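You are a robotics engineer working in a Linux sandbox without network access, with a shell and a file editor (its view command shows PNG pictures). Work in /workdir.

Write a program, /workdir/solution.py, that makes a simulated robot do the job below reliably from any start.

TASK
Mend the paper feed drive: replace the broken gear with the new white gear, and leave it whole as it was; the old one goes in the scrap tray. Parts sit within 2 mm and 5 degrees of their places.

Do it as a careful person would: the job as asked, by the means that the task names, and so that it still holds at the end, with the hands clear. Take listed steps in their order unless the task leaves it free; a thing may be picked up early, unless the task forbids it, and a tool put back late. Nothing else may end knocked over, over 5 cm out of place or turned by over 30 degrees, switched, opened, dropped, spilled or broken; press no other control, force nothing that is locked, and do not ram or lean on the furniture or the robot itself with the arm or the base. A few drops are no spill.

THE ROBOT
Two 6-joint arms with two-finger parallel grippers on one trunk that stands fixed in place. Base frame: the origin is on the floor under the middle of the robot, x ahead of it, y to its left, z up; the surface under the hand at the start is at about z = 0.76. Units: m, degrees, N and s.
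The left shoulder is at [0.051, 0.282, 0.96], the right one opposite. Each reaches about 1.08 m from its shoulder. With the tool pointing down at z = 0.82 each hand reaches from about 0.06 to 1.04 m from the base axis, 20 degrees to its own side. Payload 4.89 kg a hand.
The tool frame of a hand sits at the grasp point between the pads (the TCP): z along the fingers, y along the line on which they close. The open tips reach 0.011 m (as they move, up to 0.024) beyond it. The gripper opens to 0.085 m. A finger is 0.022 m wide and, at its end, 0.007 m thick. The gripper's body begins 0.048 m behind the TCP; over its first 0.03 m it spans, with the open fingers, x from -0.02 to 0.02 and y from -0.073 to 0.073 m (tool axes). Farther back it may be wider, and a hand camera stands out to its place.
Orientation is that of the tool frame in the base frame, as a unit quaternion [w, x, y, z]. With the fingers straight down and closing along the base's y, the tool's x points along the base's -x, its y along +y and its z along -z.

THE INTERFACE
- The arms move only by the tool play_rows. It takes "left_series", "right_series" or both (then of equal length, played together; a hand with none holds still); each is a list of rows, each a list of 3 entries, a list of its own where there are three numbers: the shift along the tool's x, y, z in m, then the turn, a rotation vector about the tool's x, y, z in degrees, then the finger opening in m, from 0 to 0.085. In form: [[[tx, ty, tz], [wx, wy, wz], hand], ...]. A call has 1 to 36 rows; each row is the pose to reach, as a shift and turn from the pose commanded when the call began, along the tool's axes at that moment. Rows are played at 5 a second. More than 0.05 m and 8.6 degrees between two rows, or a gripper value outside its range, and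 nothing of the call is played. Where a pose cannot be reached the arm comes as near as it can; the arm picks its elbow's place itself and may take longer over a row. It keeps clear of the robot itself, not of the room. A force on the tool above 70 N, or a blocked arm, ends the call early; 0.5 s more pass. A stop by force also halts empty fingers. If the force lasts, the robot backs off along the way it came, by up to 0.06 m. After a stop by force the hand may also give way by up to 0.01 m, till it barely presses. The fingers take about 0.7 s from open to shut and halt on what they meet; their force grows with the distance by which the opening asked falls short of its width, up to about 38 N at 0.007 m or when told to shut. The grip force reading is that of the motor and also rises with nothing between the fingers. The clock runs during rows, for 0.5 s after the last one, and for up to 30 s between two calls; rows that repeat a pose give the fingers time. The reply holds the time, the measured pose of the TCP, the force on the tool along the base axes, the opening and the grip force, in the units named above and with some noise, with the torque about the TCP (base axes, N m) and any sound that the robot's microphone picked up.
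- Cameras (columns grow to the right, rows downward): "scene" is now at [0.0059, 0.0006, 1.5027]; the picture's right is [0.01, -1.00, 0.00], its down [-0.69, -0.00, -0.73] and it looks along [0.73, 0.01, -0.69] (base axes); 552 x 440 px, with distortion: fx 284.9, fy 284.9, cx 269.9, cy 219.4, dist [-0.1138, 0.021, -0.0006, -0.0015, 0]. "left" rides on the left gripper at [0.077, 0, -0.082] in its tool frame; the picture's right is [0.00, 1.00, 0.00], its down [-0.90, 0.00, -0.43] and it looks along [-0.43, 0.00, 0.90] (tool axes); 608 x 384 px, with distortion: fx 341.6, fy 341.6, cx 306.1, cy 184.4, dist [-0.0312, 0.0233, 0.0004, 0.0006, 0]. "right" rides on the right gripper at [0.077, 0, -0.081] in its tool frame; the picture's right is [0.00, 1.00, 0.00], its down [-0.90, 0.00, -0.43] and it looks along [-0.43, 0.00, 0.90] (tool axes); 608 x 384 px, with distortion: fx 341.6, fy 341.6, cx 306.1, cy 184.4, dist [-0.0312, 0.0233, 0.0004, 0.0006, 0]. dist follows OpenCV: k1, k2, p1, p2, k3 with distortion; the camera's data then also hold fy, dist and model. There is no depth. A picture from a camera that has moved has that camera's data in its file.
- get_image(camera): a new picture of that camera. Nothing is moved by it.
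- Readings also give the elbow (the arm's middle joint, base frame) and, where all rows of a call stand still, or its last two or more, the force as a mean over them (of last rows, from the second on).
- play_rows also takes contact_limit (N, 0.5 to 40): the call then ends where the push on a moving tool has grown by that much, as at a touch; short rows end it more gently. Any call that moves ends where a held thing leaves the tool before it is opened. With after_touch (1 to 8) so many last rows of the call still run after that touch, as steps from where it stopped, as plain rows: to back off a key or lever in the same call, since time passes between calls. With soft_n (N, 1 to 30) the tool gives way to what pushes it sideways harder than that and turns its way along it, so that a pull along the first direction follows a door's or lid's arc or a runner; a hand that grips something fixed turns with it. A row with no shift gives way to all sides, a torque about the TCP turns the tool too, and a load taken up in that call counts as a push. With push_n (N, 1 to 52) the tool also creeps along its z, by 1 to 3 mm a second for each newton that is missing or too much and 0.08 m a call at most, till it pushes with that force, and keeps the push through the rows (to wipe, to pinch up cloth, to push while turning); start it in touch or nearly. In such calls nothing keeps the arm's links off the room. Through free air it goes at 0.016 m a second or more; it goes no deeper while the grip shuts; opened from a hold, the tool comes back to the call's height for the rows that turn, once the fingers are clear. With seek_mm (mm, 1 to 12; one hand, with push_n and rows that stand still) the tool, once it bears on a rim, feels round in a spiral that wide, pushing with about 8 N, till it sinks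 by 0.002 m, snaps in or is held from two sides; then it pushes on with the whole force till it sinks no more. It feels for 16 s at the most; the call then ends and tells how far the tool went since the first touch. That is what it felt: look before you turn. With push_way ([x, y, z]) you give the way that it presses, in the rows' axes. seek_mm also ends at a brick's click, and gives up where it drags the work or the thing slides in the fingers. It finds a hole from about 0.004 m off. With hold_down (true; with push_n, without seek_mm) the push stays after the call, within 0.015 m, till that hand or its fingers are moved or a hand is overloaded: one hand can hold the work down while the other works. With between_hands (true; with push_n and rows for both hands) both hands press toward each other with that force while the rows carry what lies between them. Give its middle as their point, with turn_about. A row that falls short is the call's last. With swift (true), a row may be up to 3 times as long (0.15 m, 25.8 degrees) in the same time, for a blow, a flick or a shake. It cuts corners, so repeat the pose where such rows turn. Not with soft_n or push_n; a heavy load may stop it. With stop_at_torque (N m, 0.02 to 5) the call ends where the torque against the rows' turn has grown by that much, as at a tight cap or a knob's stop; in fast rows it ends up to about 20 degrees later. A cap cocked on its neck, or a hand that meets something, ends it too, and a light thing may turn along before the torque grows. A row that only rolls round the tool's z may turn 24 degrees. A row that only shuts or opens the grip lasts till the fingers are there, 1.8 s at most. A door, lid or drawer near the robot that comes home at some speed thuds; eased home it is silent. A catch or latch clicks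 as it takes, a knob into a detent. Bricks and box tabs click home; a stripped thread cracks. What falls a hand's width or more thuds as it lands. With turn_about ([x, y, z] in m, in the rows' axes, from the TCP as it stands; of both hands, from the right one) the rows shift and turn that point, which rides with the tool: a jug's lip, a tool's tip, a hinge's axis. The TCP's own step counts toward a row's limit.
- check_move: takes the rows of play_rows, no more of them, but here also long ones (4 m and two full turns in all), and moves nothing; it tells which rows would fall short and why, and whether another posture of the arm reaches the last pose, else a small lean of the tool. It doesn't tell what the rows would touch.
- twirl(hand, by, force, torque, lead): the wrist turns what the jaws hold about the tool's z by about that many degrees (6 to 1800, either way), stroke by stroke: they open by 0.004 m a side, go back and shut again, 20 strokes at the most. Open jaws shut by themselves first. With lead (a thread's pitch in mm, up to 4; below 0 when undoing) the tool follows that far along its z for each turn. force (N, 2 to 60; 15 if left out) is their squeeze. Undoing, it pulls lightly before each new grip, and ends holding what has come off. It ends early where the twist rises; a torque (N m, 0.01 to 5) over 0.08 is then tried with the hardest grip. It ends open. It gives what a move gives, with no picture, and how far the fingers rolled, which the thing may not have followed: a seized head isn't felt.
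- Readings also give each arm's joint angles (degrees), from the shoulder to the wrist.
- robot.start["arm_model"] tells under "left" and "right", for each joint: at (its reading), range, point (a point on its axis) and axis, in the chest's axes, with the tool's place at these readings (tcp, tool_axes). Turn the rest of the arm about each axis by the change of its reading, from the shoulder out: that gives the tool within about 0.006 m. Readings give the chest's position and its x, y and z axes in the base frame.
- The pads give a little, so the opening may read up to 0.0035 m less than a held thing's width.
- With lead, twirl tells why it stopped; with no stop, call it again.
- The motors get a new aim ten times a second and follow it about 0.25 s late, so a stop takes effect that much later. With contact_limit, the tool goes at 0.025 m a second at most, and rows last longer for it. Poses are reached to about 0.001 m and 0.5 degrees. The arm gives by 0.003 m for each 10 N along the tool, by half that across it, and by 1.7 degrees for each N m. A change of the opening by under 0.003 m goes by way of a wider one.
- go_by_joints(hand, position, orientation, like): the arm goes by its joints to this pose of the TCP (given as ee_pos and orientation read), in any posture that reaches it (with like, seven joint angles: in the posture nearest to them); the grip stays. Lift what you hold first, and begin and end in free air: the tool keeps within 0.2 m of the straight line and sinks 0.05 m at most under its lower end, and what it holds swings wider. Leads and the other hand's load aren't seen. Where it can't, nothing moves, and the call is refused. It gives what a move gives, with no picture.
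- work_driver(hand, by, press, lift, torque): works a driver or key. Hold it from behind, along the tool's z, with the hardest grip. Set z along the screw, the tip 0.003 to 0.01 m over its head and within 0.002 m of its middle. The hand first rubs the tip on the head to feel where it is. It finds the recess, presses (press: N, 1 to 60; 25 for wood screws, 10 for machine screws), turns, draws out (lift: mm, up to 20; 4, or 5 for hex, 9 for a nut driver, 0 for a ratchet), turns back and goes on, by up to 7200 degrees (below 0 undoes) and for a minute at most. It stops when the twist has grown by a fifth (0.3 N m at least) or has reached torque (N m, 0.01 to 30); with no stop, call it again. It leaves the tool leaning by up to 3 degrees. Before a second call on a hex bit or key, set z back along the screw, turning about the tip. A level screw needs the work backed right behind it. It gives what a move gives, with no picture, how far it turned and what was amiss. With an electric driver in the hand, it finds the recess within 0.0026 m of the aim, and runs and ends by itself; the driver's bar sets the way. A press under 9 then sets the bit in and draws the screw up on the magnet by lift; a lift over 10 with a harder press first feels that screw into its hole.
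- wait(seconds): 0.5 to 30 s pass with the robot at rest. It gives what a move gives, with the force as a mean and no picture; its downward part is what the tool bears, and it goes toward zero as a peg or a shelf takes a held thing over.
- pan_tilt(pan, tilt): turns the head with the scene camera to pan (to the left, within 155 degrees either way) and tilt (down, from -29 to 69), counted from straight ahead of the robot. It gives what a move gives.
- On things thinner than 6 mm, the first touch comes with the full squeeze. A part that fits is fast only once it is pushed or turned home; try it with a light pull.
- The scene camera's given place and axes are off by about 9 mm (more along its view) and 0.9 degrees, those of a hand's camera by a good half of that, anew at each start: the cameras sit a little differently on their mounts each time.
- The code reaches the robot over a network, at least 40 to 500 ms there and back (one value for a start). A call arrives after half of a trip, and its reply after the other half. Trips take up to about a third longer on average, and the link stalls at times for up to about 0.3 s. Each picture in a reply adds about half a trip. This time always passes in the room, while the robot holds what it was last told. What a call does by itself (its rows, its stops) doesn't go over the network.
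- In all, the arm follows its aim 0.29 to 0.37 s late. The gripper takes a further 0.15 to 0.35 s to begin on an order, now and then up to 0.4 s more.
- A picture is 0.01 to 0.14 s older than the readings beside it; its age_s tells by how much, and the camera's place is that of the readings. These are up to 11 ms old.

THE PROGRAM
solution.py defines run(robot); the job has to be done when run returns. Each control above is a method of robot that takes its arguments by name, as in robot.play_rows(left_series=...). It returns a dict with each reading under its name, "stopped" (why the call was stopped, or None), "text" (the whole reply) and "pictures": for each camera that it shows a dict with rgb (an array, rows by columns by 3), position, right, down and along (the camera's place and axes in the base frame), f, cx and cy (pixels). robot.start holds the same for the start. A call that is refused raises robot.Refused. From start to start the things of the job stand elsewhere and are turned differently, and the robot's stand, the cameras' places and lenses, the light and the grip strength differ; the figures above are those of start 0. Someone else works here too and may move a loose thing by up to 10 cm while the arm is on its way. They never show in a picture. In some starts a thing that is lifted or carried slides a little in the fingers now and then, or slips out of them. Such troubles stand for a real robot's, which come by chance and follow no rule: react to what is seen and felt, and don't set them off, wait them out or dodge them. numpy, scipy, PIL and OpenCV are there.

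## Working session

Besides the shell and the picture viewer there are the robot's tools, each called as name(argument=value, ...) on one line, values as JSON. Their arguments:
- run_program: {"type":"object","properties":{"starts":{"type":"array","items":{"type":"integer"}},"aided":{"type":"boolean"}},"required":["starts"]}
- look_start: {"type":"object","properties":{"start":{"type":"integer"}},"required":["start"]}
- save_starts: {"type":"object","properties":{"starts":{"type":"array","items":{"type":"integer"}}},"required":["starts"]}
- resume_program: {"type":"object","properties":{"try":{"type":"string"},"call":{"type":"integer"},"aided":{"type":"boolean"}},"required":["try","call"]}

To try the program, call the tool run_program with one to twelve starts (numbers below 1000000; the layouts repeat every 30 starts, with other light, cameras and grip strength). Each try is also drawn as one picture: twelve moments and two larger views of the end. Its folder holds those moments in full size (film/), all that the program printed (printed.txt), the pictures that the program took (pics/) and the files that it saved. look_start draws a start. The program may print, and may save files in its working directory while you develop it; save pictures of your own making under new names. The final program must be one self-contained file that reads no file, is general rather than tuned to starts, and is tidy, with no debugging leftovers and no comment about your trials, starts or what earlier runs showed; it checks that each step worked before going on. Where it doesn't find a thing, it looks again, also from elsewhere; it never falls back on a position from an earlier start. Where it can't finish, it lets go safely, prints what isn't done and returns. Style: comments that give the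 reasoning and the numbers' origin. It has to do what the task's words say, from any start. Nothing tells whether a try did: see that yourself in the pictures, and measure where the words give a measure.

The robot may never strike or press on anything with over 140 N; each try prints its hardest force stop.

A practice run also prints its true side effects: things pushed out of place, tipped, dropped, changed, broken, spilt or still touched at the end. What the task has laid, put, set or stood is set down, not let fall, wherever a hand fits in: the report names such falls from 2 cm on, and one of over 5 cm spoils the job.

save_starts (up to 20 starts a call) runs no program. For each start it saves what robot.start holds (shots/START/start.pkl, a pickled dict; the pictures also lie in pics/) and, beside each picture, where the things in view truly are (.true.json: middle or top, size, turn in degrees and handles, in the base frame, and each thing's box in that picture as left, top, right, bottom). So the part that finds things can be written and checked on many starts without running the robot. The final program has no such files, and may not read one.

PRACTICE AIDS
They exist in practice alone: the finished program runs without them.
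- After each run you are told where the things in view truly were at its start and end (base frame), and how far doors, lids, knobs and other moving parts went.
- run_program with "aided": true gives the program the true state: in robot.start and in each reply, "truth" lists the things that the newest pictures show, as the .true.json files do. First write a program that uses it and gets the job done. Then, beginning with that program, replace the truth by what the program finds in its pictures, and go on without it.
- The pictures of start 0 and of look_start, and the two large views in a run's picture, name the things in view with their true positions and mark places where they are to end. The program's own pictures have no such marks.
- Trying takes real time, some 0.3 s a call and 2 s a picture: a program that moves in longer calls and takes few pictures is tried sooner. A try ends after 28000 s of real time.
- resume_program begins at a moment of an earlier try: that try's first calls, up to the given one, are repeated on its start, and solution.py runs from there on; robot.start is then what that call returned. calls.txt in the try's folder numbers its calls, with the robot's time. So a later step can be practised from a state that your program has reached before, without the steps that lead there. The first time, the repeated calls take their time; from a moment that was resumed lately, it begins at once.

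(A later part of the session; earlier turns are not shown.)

```bash
cd /workdir && wc -l s1_core.py s2_things.py s3_arm.py s4_job.py s9_debug.py && cat s4_job.py
```

```text
  421 s1_core.py
  409 s2_things.py
  116 s3_arm.py
  541 s4_job.py
   60 s9_debug.py
 1547 total


# ---------------------------------------------------------------- the job

HOVER = 44  # mm above a seat: 14 over the tallest shaft, and near enough to make out the teeth
SURE = 0.5  # share of its edges that a part must show; wrong fits stay below that
# Table points to look at, the likeliest first: together they cover all that the arms reach.
LOOKOUTS = [(0.8, 0.3), (0.82, 0), (0.8, -0.3), (0.9, 0.1), (0.9, -0.1), (0.65, 0.15), (0.65, -0.15),
            (0.8, 0.5), (0.8, -0.5)]


class Goal(namedtuple("Goal", "support seats leeway pin push click aside", defaults=[0, 4, "", False])):
    """Where a part is to go: any of the `seats`, given as (cost, pose in the support's frame).

    `leeway` is how far it may be off: sideways and in height (mm), and in tilt (degrees); `pin` is the
    height of the shaft or posts that it slides down, `push` the force and `click` the sound that seat it.
    `aside` marks a place that only keeps the part out of the way: a free spot on the table does as well."""

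    def holds(self, pose):
        gaps = [(self.support.pose * seat).inv() * pose for _, seat in self.seats]
        return any(np.all(np.abs([np.hypot(*gap.p[:2]) / MM, gap.p[2] / MM, gap.tilt]) < self.leeway) for gap in gaps)

    def grip_cost(self, part, grip):
        """A push through a slanting or off-centre grip would swing the part in the fingers."""
        if self.pin and (abs(lean_of(grip.pose)) > 36 or np.hypot(*grip.pose(UP * 0.02)[:2]) > 30 * MM):
            return np.inf
        return 0

    def seats_for(self, part, grip):
        return self.seats


class Stand(Goal):
    """Bare table. It takes a part in nearly any grip, so here grips are changed and parts turned over."""

    def grip_cost(self, part, grip):
        return np.inf if part.rest(grip) is None else abs(part.rest(grip)) / 3

    def seats_for(self, part, grip):
        """As near to upright as the grip allows; the hand leans to the side, where it has most room."""
        tilted = Pose(R=turn(-grip.pose.R[:, 1], part.rest(grip)))
        points = tilted(part.outline)
        tilted.p -= (*points.mean(0)[:2], points[:, 2].min())
        ways = [flat(0, 0, 0, heading - heading_of(tilted * grip.pose)) * tilted for heading in (90, -90)]
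        return [(cost, seat * way) for cost, seat in self.seats for way in ways]


def spun(cost, seat, extra=0):
    """A gear's seat at every turn; any but the given one costs `extra`."""
    return [(cost + extra * (spin != 0), seat * flat(0, 0, 0, spin)) for spin in Gear.spins]


def backed(tool, way=HOVER):
    return tool.nudged((0, 0, -way, 0, 0, 0))


class Job:
    def __init__(self, robot):
        self.arms = [Arm(robot, "left"), Arm(robot, "right")]
        self.arm = self.arms[1]
        self.supports = self.drive, self.board, self.tray = Drive(), Board(), Tray()
        self.parts = self.cover, self.blue, self.broken, self.white = (
            Cover(), Gear("blue gear", BLUE, 56, 13.2, 18, 27),
            Gear("broken gear", BEIGE, 50, 6.8, 11.7, 22), Gear("white gear", WHITE, 50, 6.8, 11.7, 22))
        self.part, self.overviews = self.cover, []  # the part being worked on; the first views of the table

    # ------------------------------------------------------------ getting about

    def columns(self, without=None, floor=0):
        """All that is known to stand on the table, which counts as `floor` mm higher than it is."""
        things = [thing for thing in self.supports + self.parts if thing.pose and thing is not without]
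        columns = np.array([column(Pose(UP * TABLE_Z), 2000, 2000, 0, floor)]
                           + [each for thing in things for each in thing.columns()])
        # A dropped part may lie on top of anything.
        columns[1:, -1] += 45 * MM * self.part.lost
        return columns

    def route(self, stops, opening):
        """The way through the stops, ramping up and down at 45 degrees over whatever stands in it.

        A load goes low, so that a fall is short."""
        arm = self.arm
        way, points = [arm.aim] + between([arm.aim, *stops], 20 if arm.load else 40), arm.points(opening)
        columns = self.columns(arm.load, 32 if arm.load else 70)
        needs = np.array([rise(pose(points), columns, 15, 14) for pose in way])
        along = np.cumsum([np.hypot(*(b.p - a.p)[:2]) / MM for a, b in zip(way[:1] + way, way)])
        return list(map(Pose.raised, way, np.max(needs - np.abs(along[:, None] - along), axis=1)))

    def travel(self, goal, opening=85):
        arm, way = self.arm, self.route([goal], opening)
        if not all(arm.reaches(pose, 14) for pose in way):
            # A leaning hand swings its wrist wide as it turns; it does so upright and nearer to the robot instead.
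            heading = (heading_of(arm.aim) + heading_of(goal)) / 2
            way = self.route([Pose((arm.aim.p + goal.p) / 2 - (0.12, 0, 0), downward(heading)), goal], opening)
        arm.opening = 0 if arm.load else opening
        if not arm.move(*way, goal, step=24 if arm.load else 48, rest=2):
            raise Setback(f"the {arm.side} arm did not get through")

    def park(self):
        self.travel(Pose((0.5, 0.5 * self.arm.sign, 1.08), downward(0)))

    def use(self, arm):
        """Only one arm is over the table at a time."""
        if arm is not self.arm:
            self.park()
            self.arm = arm

    def viewpoint(self, arm, point, distance, heading):
        """A pose from which the arm's camera looks at the point, with the least lean; None if there is none.

        A load fills the picture from its middle on, so the point is then kept 11 degrees away from that."""
        columns = self.columns(arm.load, (point[2] - TABLE_Z) / MM + 30)
        sight = CAMERA(np.array([0, -0.2 * bool(arm.load), 1]) * distance)
        for lean in range(0, 45, 5):
            R = downward(heading * arm.sign, lean)
            tool = Pose(point - R @ sight, R)
            tool = tool.raised(rise(tool(arm.points(85)), columns, 25, 20))
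            if arm.reaches(tool):
                return tool
        return None

    def views(self, arm, point, distance, headings):
        """Views of the point from those headings that the arm can reach."""
        views = []
        for tool in filter(None, [self.viewpoint(arm, point, distance, heading) for heading in headings]):
            self.use(arm)
            self.travel(tool)
            views.append(arm.look())
        return views

    def look_at(self, point, distance, headings=(0,)):
        """The same, by the arm that reaches more of them."""
        arms = [self.arm] + [arm for arm in self.arms if arm is not self.arm and not self.arm.load]
        arm = max(arms, key=lambda arm: sum(bool(self.viewpoint(arm, point, distance, each)) for each in headings))
        return self.views(arm, point, distance, headings)

    def look_around(self, near):
        """One view after another: round the pose `near` first, then all over the table."""
        for point in ([near.p[:2]] if near else []) + LOOKOUTS:
            yield from self.look_at(np.array([*point, TABLE_Z]), 0.36)

    # ------------------------------------------------------------ finding things

    def survey(self):
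        """Find drive, board and tray; the drive's parts are at their seats, the white gear on a peg."""
        for arm, points in zip(self.arms, (LOOKOUTS[:2], LOOKOUTS[2:3])):
            views = [view for point in points for view in self.views(arm, np.array([*point, TABLE_Z]), 0.5, [0])]
            if not self.drive.pose:
                self.locate(self.drive, views)
                for part, seat in ((self.cover, Pose()), (self.blue, Drive.LAST), (self.broken, Drive.MIDDLE)):
                    part.pose = self.drive.pose * seat
            self.calibrate(arm)
            for view in views:
                view.remount(arm.mount)
            self.overviews += views
        self.locate(self.tray, self.overviews)
        self.drive.measure_room(self.overviews, self.tray)
        view = self.locate(self.board, self.overviews)
        whiteness, pegs = view.coloured(WHITE), [self.board.pose * peg for peg in Board.PEGS]
        self.white.pose = max(pegs, key=lambda peg: view.sample(view.project(peg(circle(12, 12))), whiteness).sum())

    def locate(self, support, views=()):
        """Find a support, in the views at hand or in new ones; a doubtful find gets a closer look."""
        def spot(views):
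            return best([(None, 0, None)] + [(*support.spot(view), view) for view in views])

        more = self.look_around(support.pose)
        while views is not None:
            pose, score, view = spot(views)
            if 0.4 < score < support.sure:
                pose, score, view = spot(self.look_at(pose.p, 0.28))
            if score >= support.sure:
                self.shift(support, pose, view)
                return view
            views = next(([view] for view in more), None)
        raise Stuck(f"the {support.name} is not to be seen")

    def shift(self, support, pose, view=None):
        """Take a support's new pose, turned as little as its symmetry allows; what stands on it goes along.

        A step too big for a measuring error means that someone has moved it, with or without its parts."""
        if support.pose:
            turned = pose.yaw - support.pose.yaw
            pose = pose * flat(0, 0, 0, wrap(turned, support.symmetry) - turned)
            for part in self.parts:
                if part.pose and part is not self.arm.load and support.bears(part):
                    if support is self.drive or support.is_at(pose):
                        part.pose = pose * support.pose.inv() * part.pose
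                    else:
                        part.pose, part.lost = (part.glimpses(view) + [part.pose])[0].at_height_of(part.pose), True
        support.pose = pose

    def calibrate(self, arm):
        """The camera's stated place is some 5 mm off, too much for a 4 mm shaft; the drive serves as a gauge."""
        for headings in ((0, -45, -90, -125), (-110, -70, -25, 20, 60)):
            views = self.views(arm, self.drive.pose.p, 0.19, headings)
            if len(views) > 1:
                mount, pose, share = self.drive.calibrate(views)
                if share > 0.6:
                    arm.mount = mount
                    self.shift(self.drive, pose)
                    return
        raise Stuck(f"the {arm.side} camera cannot make out the drive")

    def find(self, part):
        """Look for a part that is not where it was: each thing like it gets a close look from three sides."""
        for view in self.look_around(part.pose):
            for support in (self.board, self.tray):
                pose, score = support.spot(view)
                if score >= support.sure:
                    self.shift(support, pose, view)
            others = [other.pose for other in self.parts if other is not part and not other.lost]
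            for guess in part.glimpses(view):
                views = self.look_at(guess.p, part.distance, (50, 0, -70))
                pose, share = part.identify(views, guess) if views else (None, 0)
                if share > SURE and not any(pose.near(other, 4, 181) for other in others):
                    part.pose, part.lost = pose, False
                    if part is self.cover and pose.tilt < 60 and not self.feels_roof():
                        part.pose = pose * OVER.raised(36) * flat(0, 0, 0, 180)  # it rolls over its long side
                    return
        raise Stuck(f"the {part.name} is not to be seen")

    def feels_roof(self):
        """The clear cover looks the same upside down; but then shut fingers sink into it."""
        arm = self.arm
        tool = Pose(self.cover.pose((0, 0, 26 * MM)) - arm.aim.R[:, 2] * tip_reach(0) * MM, arm.aim.R)
        self.travel(backed(tool), 0)
        free = arm.move(tool, step=2, contact_limit=3)
        arm.move(backed(tool), step=8)
        return not free

    # ------------------------------------------------------------ planning
    # Costs only rank choices: one unit is about 5 degrees of slant, 45 of turn or 50 mm of way.

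    def bare_table(self, part):
        """The goal of standing free on the table, near the drive, with room for the fingers."""
        columns, seats = self.columns(part), []
        half_x, half_y = part.outline.max(0)[:2] / MM + (28, 15)
        patch = lattice(np.linspace(-half_x, half_x, 12), np.linspace(-half_y, half_y, 16), 1)
        spots = [flat(x, y, -Drive.level) for x, y in product(range(-210, 1, 15), range(-450, 451, 15))]
        patches = np.array([(self.drive.pose * spot)(patch) for spot in spots])
        for spot, points, bare in zip(spots, patches, bareness(self.overviews, patches)):
            if bare > 0.92 and not rise(points, columns, 4, 0):
                cost = np.hypot(*spot.p[:2]) / 0.05 + 2 * bool(rise(points, columns, 18, 0))
                seats.append((cost + 3 * self.arm.misses * RANDOM.random(), spot))
        return Stand(self.drive, sorted(seats, key=lambda seat: seat[0])[:60], (30, 12, 10), aside=True)

    def lies_free(self, part):
        """Is its plan clear of all else on the table?"""
        return beside(part.pose(part.outline), self.columns(part)[1:])[0].min() > 5

    def free_peg(self, part):
        """The goal of a peg near the drive. The gear needs 47 mm to the next part, the fingers like 70."""
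        seats = []
        for peg in Board.PEGS:
            place = self.board.pose(peg.p)
            room = min(np.hypot(*(other.pose.p - place)[:2]) for other in self.parts if other is not part) / MM
            if room > 47:
                seats += spun(np.linalg.norm(place - self.drive.pose.p) / 0.1 + max(0, 70 - room), peg)
        return Goal(self.board, seats, (5, 3, 5), 10, 6, aside=True)

    def scrap(self, part):
        """The goal of lying in the tray, either way up."""
        return Goal(self.tray, spun(0, Pose()) + spun(0, OVER.raised(part.height)), (50, 25, 181))

    def home(self, part):
        """The goal of a part's seat in the drive. Blue gear and cover go back turned as they were, if they can.

        Shafts and posts hold a part true, so `exact` only has to allow for the pictures' error."""
        exact = 3, 2.5, 4
        return {self.white: Goal(self.drive, spun(0, Drive.MIDDLE), exact, 24.5, 6),
                self.blue: Goal(self.drive, spun(0, Drive.LAST, extra=4), exact, 30, 6),
                self.cover: Goal(self.drive, [(0, Pose()), (12, flat(0, 0, 0, 180))], exact, 7, 15, "snap")}[part]

    def seat_for(self, arm, part, goal, grip, columns, heading, slack=0):
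        """The cheapest of the goal's seats for a part in this grip, and its cost; turning the wrist costs."""
        choices, points = [], hand_points(grip.width, grip.opening)
        for cost, seat in goal.seats_for(part, grip):
            tool = goal.support.pose * seat * grip.pose
            choices.append((cost + abs(heading_of(tool) - heading) / 45 + self.strain(arm, tool), tool, seat))
        for cost, tool, seat in sorted(choices, key=lambda choice: choice[0]):
            if self.fits(arm, tool, points, columns, slack):
                return cost, seat
        return np.inf, None

    @staticmethod
    def strain(arm, tool):
        """A hand works best with its camera to its own side: that leaves it the most reach over the drive."""
        return abs(heading_of(tool) + 90 * arm.sign) / 90

    @staticmethod
    def fits(arm, tool, points, columns, slack=0):
        """Can the arm work at this pose without touching anything, and leave it both upward and backward?"""
        approach = (backed(tool, way) for way in (0, HOVER / 2, HOVER))
        return (workable(lean_of(tool))
                and all(arm.reaches(pose, slack) for pose in (tool, tool.raised(HOVER), backed(tool)))
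                and not any(rise(pose(points), columns, 1.5 - slack / 2, 1 - slack) for pose in approach))

    def plan(self, part, goal, whim, slack):
        """The cheapest (arm, grip) that suits both ends, or None. `whim` adds chance to the costs."""
        columns, plan, least = self.columns(part), None, np.inf
        grips = [(cost + goal.grip_cost(part, grip), grip, part.pose * grip.pose) for cost, grip in part.grips()]
        choices = [(cost + 6 * (arm is not self.arm) + self.strain(arm, tool) + whim * RANDOM.random(), arm, grip, tool)
                   for cost, grip, tool in grips for arm in self.arms]
        for cost, arm, grip, tool in sorted(choices, key=lambda choice: choice[0]):
            if cost + min((seat[0] for seat in goal.seats), default=np.inf) >= least:
                break
            if self.fits(arm, tool, hand_points(grip.width, grip.opening), columns, slack):
                cost += self.seat_for(arm, part, goal, grip, columns, heading_of(tool))[0]
                if cost < least:
                    plan, least = (arm, grip), cost
        return plan

    # ------------------------------------------------------------ handling
    # Contact limits of 3 to 10 N stand clear of the force reading's noise of about 1 N, and harm no gear.

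    def bring(self, part, aim, set_down=False):
        """Take the part to the goal that `aim` works out and see it there, whatever goes amiss on the way."""
        self.part = part
        for attempt in range(20):
            try:
                if part.lost:
                    self.find(part)
                goal = aim(part)
                if not self.arm.load:
                    if (set_down and goal.holds(part.pose)) or (goal.aside and self.lies_free(part)):
                        return
                    set_down = False
                    self.take(part, goal, whim=attempt // 2)
                set_down = self.put(part, goal)
            except Setback as setback:
                print(f"Going on from a fresh look: {setback}.")
            except Stuck:
                if part.lost or self.arm.load or goal.click or not goal.holds(part.pose):
                    raise
                return  # It fell where it was to go, and cannot be gripped again.
        raise Stuck(f"the {part.name} would not go to its place")

    def take(self, part, goal, whim):
        """Where no grip suits the goal too, one will do for the table; the last resorts are a push and a tight grip."""
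        def plan_with(slack):
            return self.plan(part, goal, whim, slack) or self.plan(part, self.bare_table(part), whim, slack)

        plan = plan_with(0)
        if not plan and not any(support.bears(part) for support in self.supports) and self.push_aside(part):
            raise Setback(f"the {part.name} had to be pushed into the open")
        plan = plan or plan_with(2)
        if not plan:
            raise Stuck(f"there is no way to grip the {part.name}")
        arm, grip = plan
        self.use(arm)
        self.travel(backed(part.pose * grip.pose), grip.opening)
        arm.align(3)
        expected = part.pose
        self.sight(part, part.standing)
        if part.lost or not part.pose.near(expected, 5, 5):
            raise Setback(f"the {part.name} has moved")
        tool = part.pose * grip.pose
        if arm.move(backed(tool), tool, step=5, contact_limit=10):
            arm.align(1.4)
            arm.spread(0)
        if abs(arm.width - grip.width) > 3.5 or arm.opening:  # the pads give by 3.5 mm at most
            arm.spread(grip.opening)
            arm.move(backed(arm.aim), step=8)
            part.lost = True
            raise Setback(f"the fingers did not get round the {part.name}")
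        # The pads draw it to their middle. The first 12 mm are slow: the cover unsnaps, a gear leaves its mesh.
        grip.pose = Pose(arm.pose.inv()(part.pose.p) * (1, 0, 1), grip.pose.R.T).inv()
        arm.load, arm.grip, arm.misses = part, grip, 0
        clear = Pose(self.drive.way_out(part)) * arm.aim
        if not (arm.move(clear.raised(12), step=3, rest=0) and arm.move(clear.raised(HOVER), step=8)):
            self.let_go()
            raise Setback(f"the {part.name} would not come up")

    def push_aside(self, part):
        """Shut fingers push a hemmed-in part to where a grip is free. Returns whether they could.

        A push of 70 mm takes an end of the cover out from beside the drive."""
        here, columns, points, hand = part.pose, self.columns(part), part.pose(part.outline), hand_points(0, 0)
        middle = np.r_[points.mean(0)[:2], TABLE_Z]

        def room(shift):
            return min(beside(points + share * shift, columns[1:])[0].min() for share in (0.5, 1))

        shifts = sorted(flat(0, 0, 0, here.yaw)(circle(70, 0, 12)), key=room, reverse=True)
        for shift, arm, heading in product(shifts, (self.arm, *self.arms), (0, 90, -90)):
            # The tips start 18 mm behind it and pass 8 mm over the table, clear of the drive's base and the board.
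            start = middle + unit(shift) * (np.min((points - middle) @ unit(shift)) - 18 * MM)
            tools = [Pose(start + share * shift, downward(heading)).raised(tip_reach(0) + 8)
                     for share in np.linspace(0, 1.15, 5)]
            part.pose = Pose(shift) * here
            if (room(shift) > min(room(0), 0) - 4 and bareness(self.overviews, points + shift) > 0.5
                    and all(self.fits(arm, tool, hand, columns) for tool in tools)
                    and self.plan(part, self.bare_table(part), 0, 0)):
                part.lost = True
                self.use(arm)
                self.travel(backed(tools[0]), 0)
                arm.move(tools[0], tools[-1], step=5, contact_limit=6)
                arm.move(backed(Pose(-0.1 * shift) * arm.aim), step=8)
                return True
        part.pose = here
        return False

    def sight(self, part, measure):
        pose, share = measure(self.arm.look())
        part.pose, part.lost = (pose, False) if share > SURE else (part.pose, True)

    def check_grip(self):
        """See whether the load has slid in the fingers. Returns the view.

        A small difference is as likely to be the picture's error as the grip's, so it counts half."""
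        arm, view = self.arm, self.arm.look()
        pose, share = arm.load.held(view)
        if share > SURE:
            step = arm.load.pose.step_to(pose)
            arm.load.pose = arm.load.pose.nudged(step / 2 if pose.near(arm.load.pose, 2.5, 2.5) else step)
            arm.grip.pose = arm.load.pose.inv() * arm.pose
        return view

    def put(self, part, goal):
        """Set the load down at the goal or, if this grip will not do, on the table. Returns whether at the goal."""
        arm, wanted = self.arm, goal
        seat = arm.misses < 2 and self.seat_for_load(goal)
        if not seat:
            goal = self.bare_table(part)
            seat = self.seat_for_load(goal)
        if not seat:
            raise Stuck(f"there is nowhere to set the {part.name} down")
        self.travel((goal.support.pose * seat * arm.grip.pose).raised(HOVER))
        arm.align(3)
        view = self.check_grip()
        for gear in self.parts[1:]:
            view.hide(gear.pose(gear.outline))
        pose = goal.support.refine(view)
        if not goal.support.is_at(pose):
            self.locate(goal.support)
            raise Setback(f"the {goal.support.name} has moved")
        self.shift(goal.support, pose, view)
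        place = goal.support.pose * seat
        if not self.lower(place, goal):
            arm.misses += 1
            arm.move(arm.aim.raised(HOVER - (part.pose.p[2] - place.p[2]) / MM), step=5)
            raise Setback(f"the {part.name} did not go home")
        self.let_go()
        if goal.click:
            part.pose = place
        else:
            self.sight(part, part.placed)
        if part.pose.tilt < 2.5 and abs(part.pose.p[2] - place.p[2]) < 2 * MM:
            part.pose = flat(*part.pose.p / MM, part.pose.yaw).at_height_of(place)
        return goal is wanted

    def seat_for_load(self, goal):
        """The slack keeps a grip that is a little off its plan from ruling out the planned seat."""
        arm, part = self.arm, self.arm.load
        if goal.grip_cost(part, arm.grip) == np.inf:
            return None
        return self.seat_for(arm, part, goal, arm.grip, self.columns(part), heading_of(arm.aim), 5)[1]

    def lower(self, place, goal):
        """Down by touch. Returns whether the load can be let go of there.

        What stops on top of its shaft or posts is felt into place, in a 4 mm spiral. A gear that is half
        way down its shaft slides the rest by itself, should the finger tips meet the plate first."""
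        arm, part = self.arm, self.arm.load
        tool, arm.heard = place * arm.grip.pose, ""
        free = arm.move(tool.at_height_of(arm.aim), tool.raised(goal.pin + 5), step=4, rest=2, contact_limit=5)
        if free:
            arm.align(1 if goal.pin else 3)
            free = arm.move(tool.raised(goal.pin - 14), step=1.5, contact_limit=goal.push)
        if not goal.pin:
            return abs(arm.height_over(tool)) < goal.leeway[1]
        if not free and arm.height_over(tool) > goal.pin - 4:
            arm.move(rest=3, push_n=10, seek_mm=4, push_way=(-arm.aim.R[2]).tolist())
        if arm.height_over(tool) > 1 or goal.click not in arm.heard:
            arm.move(arm.aim.at_height_of(tool).raised(-goal.push / 2), step=3, contact_limit=1.5 * goal.push)
        if goal.click:
            return goal.click in arm.heard or self.holds_fast()
        if abs(arm.height_over(tool)) > 2:
            self.check_grip()
        return goal.holds(part.pose.at_height_of(place)) and part.pose.p[2] - place.p[2] < goal.pin / 2 * MM

    def holds_fast(self):
        """A light pull: what has snapped in does not come along."""
        arm, seated = self.arm, self.arm.pose
        for _ in range(20):
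            if arm.pull > 3 or arm.height_over(seated) > 2:
                break
            arm.move(arm.aim.raised(0.6), rest=2)
        return arm.pull > 3

    def let_go(self):
        arm, self.arm.load = self.arm, None
        arm.spread(arm.grip.opening)
        arm.move(backed(arm.aim), step=8, rest=2)

    # ------------------------------------------------------------ the repair

    def steps(self):
        return [("find the things", self.survey),
                ("take the cover off", partial(self.bring, self.cover, self.bare_table)),
                ("take the blue gear off", partial(self.bring, self.blue, self.free_peg)),
                ("scrap the broken gear", partial(self.bring, self.broken, self.scrap)),
                ("fit the white gear", partial(self.bring, self.white, self.home)),
                ("refit the blue gear", partial(self.bring, self.blue, self.home)),
                ("refit the cover", partial(self.bring, self.cover, self.home)),
                ("check the scrap tray", self.check_tray)]

    def check_tray(self):
        """The tray is loose: if someone has moved it meanwhile, the broken gear may not be in it any more."""
        self.locate(self.tray)
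        self.bring(self.broken, self.scrap, set_down=True)

    def withdraw(self):
        """Hands clear. A part still in the fingers is set down first: on bare table, else right below."""
        part = self.arm.load
        try:
            if part:
                self.put(part, self.bare_table(part))
        except (Setback, Stuck):
            if self.arm.load:
                self.arm.move(self.arm.aim.raised((TABLE_Z - part.pose.p[2]) / MM - 12), step=3, contact_limit=4)
                self.let_go()
        self.park()


def run(robot):
    job = Job(robot)
    to_do = job.steps()
    try:
        while to_do:
            name, step = to_do[0]
            step()
            print(f"Done: {name}.")
            del to_do[0]
    except (Setback, Stuck, robot.Refused) as trouble:
        print(f"Stopping, because {trouble}. Not done: {', '.join(name for name, _ in to_do)}.")
    try:
        job.withdraw()
    except (Setback, robot.Refused) as trouble:
        print(f"The hand is not clear of the bench, because {trouble}.")
```

```bash
cd /workdir && cat s3_arm.py
```

```text
# ---------------------------------------------------------------- the arms

class Setback(Exception):
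    """A step did not go as planned; the transfer goes on from a fresh look."""


class Stuck(Exception):
    """Nothing more can be tried."""


def beside(points, columns):
    """For each point and column: how far (mm) the point is outside the column's plan, and how far along its x (m)."""
    x, y, yaw, half_x, half_y, radius, _, _ = columns.T
    dx, dy = points[:, :1] - x, points[:, 1:2] - y
    ahead, aside = dx * np.cos(yaw) + dy * np.sin(yaw), dy * np.cos(yaw) - dx * np.sin(yaw)
    u, v = np.abs(ahead) - half_x, np.abs(aside) - half_y
    return (np.where((u > 0) & (v > 0), np.hypot(u, v), np.maximum(u, v)) - radius) / MM, ahead


def rise(points, columns, near, over):
    """How far the points must rise to be `over` above all columns that are nearer than `near` (all in mm)."""
    (gap, ahead), (half_x, _, _, slope, top) = beside(points, columns), columns.T[3:]
    top = top + slope * np.minimum(ahead + near * MM, half_x)
    return np.max((top - points[:, 2:]) / MM + over, where=gap < near, initial=0)


def between(stops, step):
    """Poses from stop to stop, at most `step` mm and 7 degrees apart. The heading never passes 180."""
    way, stops = [], [np.r_[pose.p, heading_of(pose), lean_of(pose), roll_of(pose)] for pose in stops]
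    for a, b in zip(stops, stops[1:]):
        count = int(max(np.linalg.norm((b - a)[:3]) / MM / step, np.linalg.norm((b - a)[3:]) / 7)) + 1
        way += [Pose(each[:3], downward(*each[3:])) for each in np.linspace(a, b, count + 1)[1:]]
    return way


class Arm:
    """One arm. `aim` is the pose last commanded and `pose` the one measured; widths are in mm."""

    def __init__(self, robot, side):
        self.robot, self.side, self.sign = robot, side, 1 if side == "left" else -1
        self.note(robot.start)
        self.aim, self.opening = self.pose, 85
        self.mount, self.cast = np.zeros(6), None
        # The part held, the grip on it, and how often it failed to seat in this grip.
        self.load, self.grip, self.misses = None, None, 0
        self.heard = ""

    def note(self, reply):
        w, x, y, z = reply[self.side + "_orientation"]
        self.pose = Pose(reply[self.side + "_ee_pos"], Rotation.from_quat([x, y, z, w]).as_matrix())
        self.width, self.pull = reply[self.side + "_grip_width"] / MM, -reply[self.side + "_ft_force"][2]

    def reaches(self, tool, slack=0):
        """From the arm model: upper arm and forearm span 817 mm, of which 14 less `slack` are kept in hand.

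        The wrist's joints lie 0.242 m behind the TCP, 0.133 m beside the arm's plane and 0.1 m apart;
        the first of them must stay 0.1 m above the table."""
        wrist = tool.p - 0.242 * tool.R[:, 2] - (0.06, 0.42 * self.sign, 0.96)
        bearing = np.arctan2(wrist[1], wrist[0]) + self.sign * np.arcsin(min(1, 0.133 / np.hypot(*wrist[:2])))
        out = np.array([np.cos(bearing), np.sin(bearing), 0])
        joint = wrist - 0.1 * unit(np.cross(tool.R[:, 2], np.cross(UP, out)))
        return (np.hypot(joint @ out, joint[2]) / MM < 817 - 14 + slack and abs(heading_of(tool)) < 137 + slack
                and 0.96 + joint[2] > TABLE_Z + 0.1 - slack * MM)

    def points(self, opening):
        """The hand, on its way from its present width to `opening`, and its load, in the tool frame."""
        if self.load:
            return np.vstack([hand_points(self.width, self.width), self.grip.pose.inv()(self.load.outline)])
        return hand_points(min(self.width, opening), max(self.width, opening))

    def height_over(self, tool):
        return (self.pose.p[2] - tool.p[2]) / MM

    def look(self):
        """A new view. The first is an overview of the table, and gives the camera's cast."""
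        picture = self.robot.get_image(camera=self.side)["pictures"][self.side]
        if self.cast is None:
            self.cast = colour_cast(picture["rgb"])
        return View(picture, self.width, self.mount, self.cast)

    def play(self, poses, **options):
        """One call of play_rows. Returns whether all of it was played."""
        steps = [self.aim.step_to(pose) for pose in poses]
        rows = [[(step[:3] * MM).tolist(), step[3:].tolist(), self.opening * MM] for step in steps]
        reply = self.robot.play_rows(**{self.side + "_series": rows}, **options)
        self.note(reply)
        self.heard += "".join(line for line in reply["text"].splitlines() if line.startswith("heard"))
        done = not reply["stopped"] and "out of reach" not in reply["text"]
        self.aim = poses[-1] if done and "push_n" not in options else self.pose
        if self.load:
            part, part.pose = self.load, self.pose * self.grip.pose.inv()
            if self.width < self.grip.width - 5 or "left the tool" in reply["text"]:
                self.load, part.lost, part.pose = None, True, part.pose.at_height_of(Pose(TABLE_Z * UP))
                raise Setback(f"the {part.name} slipped out of the fingers")
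        return done

    def move(self, *goals, step=30, rest=1, **options):
        """Through the goals in rows of `step` mm, then `rest` rows to settle. Returns whether it got there."""
        stops = [self.aim, *goals]
        poses = between(stops, step) + stops[-1:] * rest
        return all(self.play(poses[i:i + 36], **options) for i in range(0, len(poses), 36))

    def align(self, tolerance):
        """The joints stick and slip by a millimetre or two: take most of what is left as the aim's error."""
        goal = self.aim
        for _ in range(3):
            if self.pose.near(goal, tolerance, 0.7):
                break
            self.aim = goal.nudged(0.7 * goal.step_to(self.pose))
            self.move(goal, step=2)

    def spread(self, opening):
        self.opening = opening
        self.move(rest=3)
```

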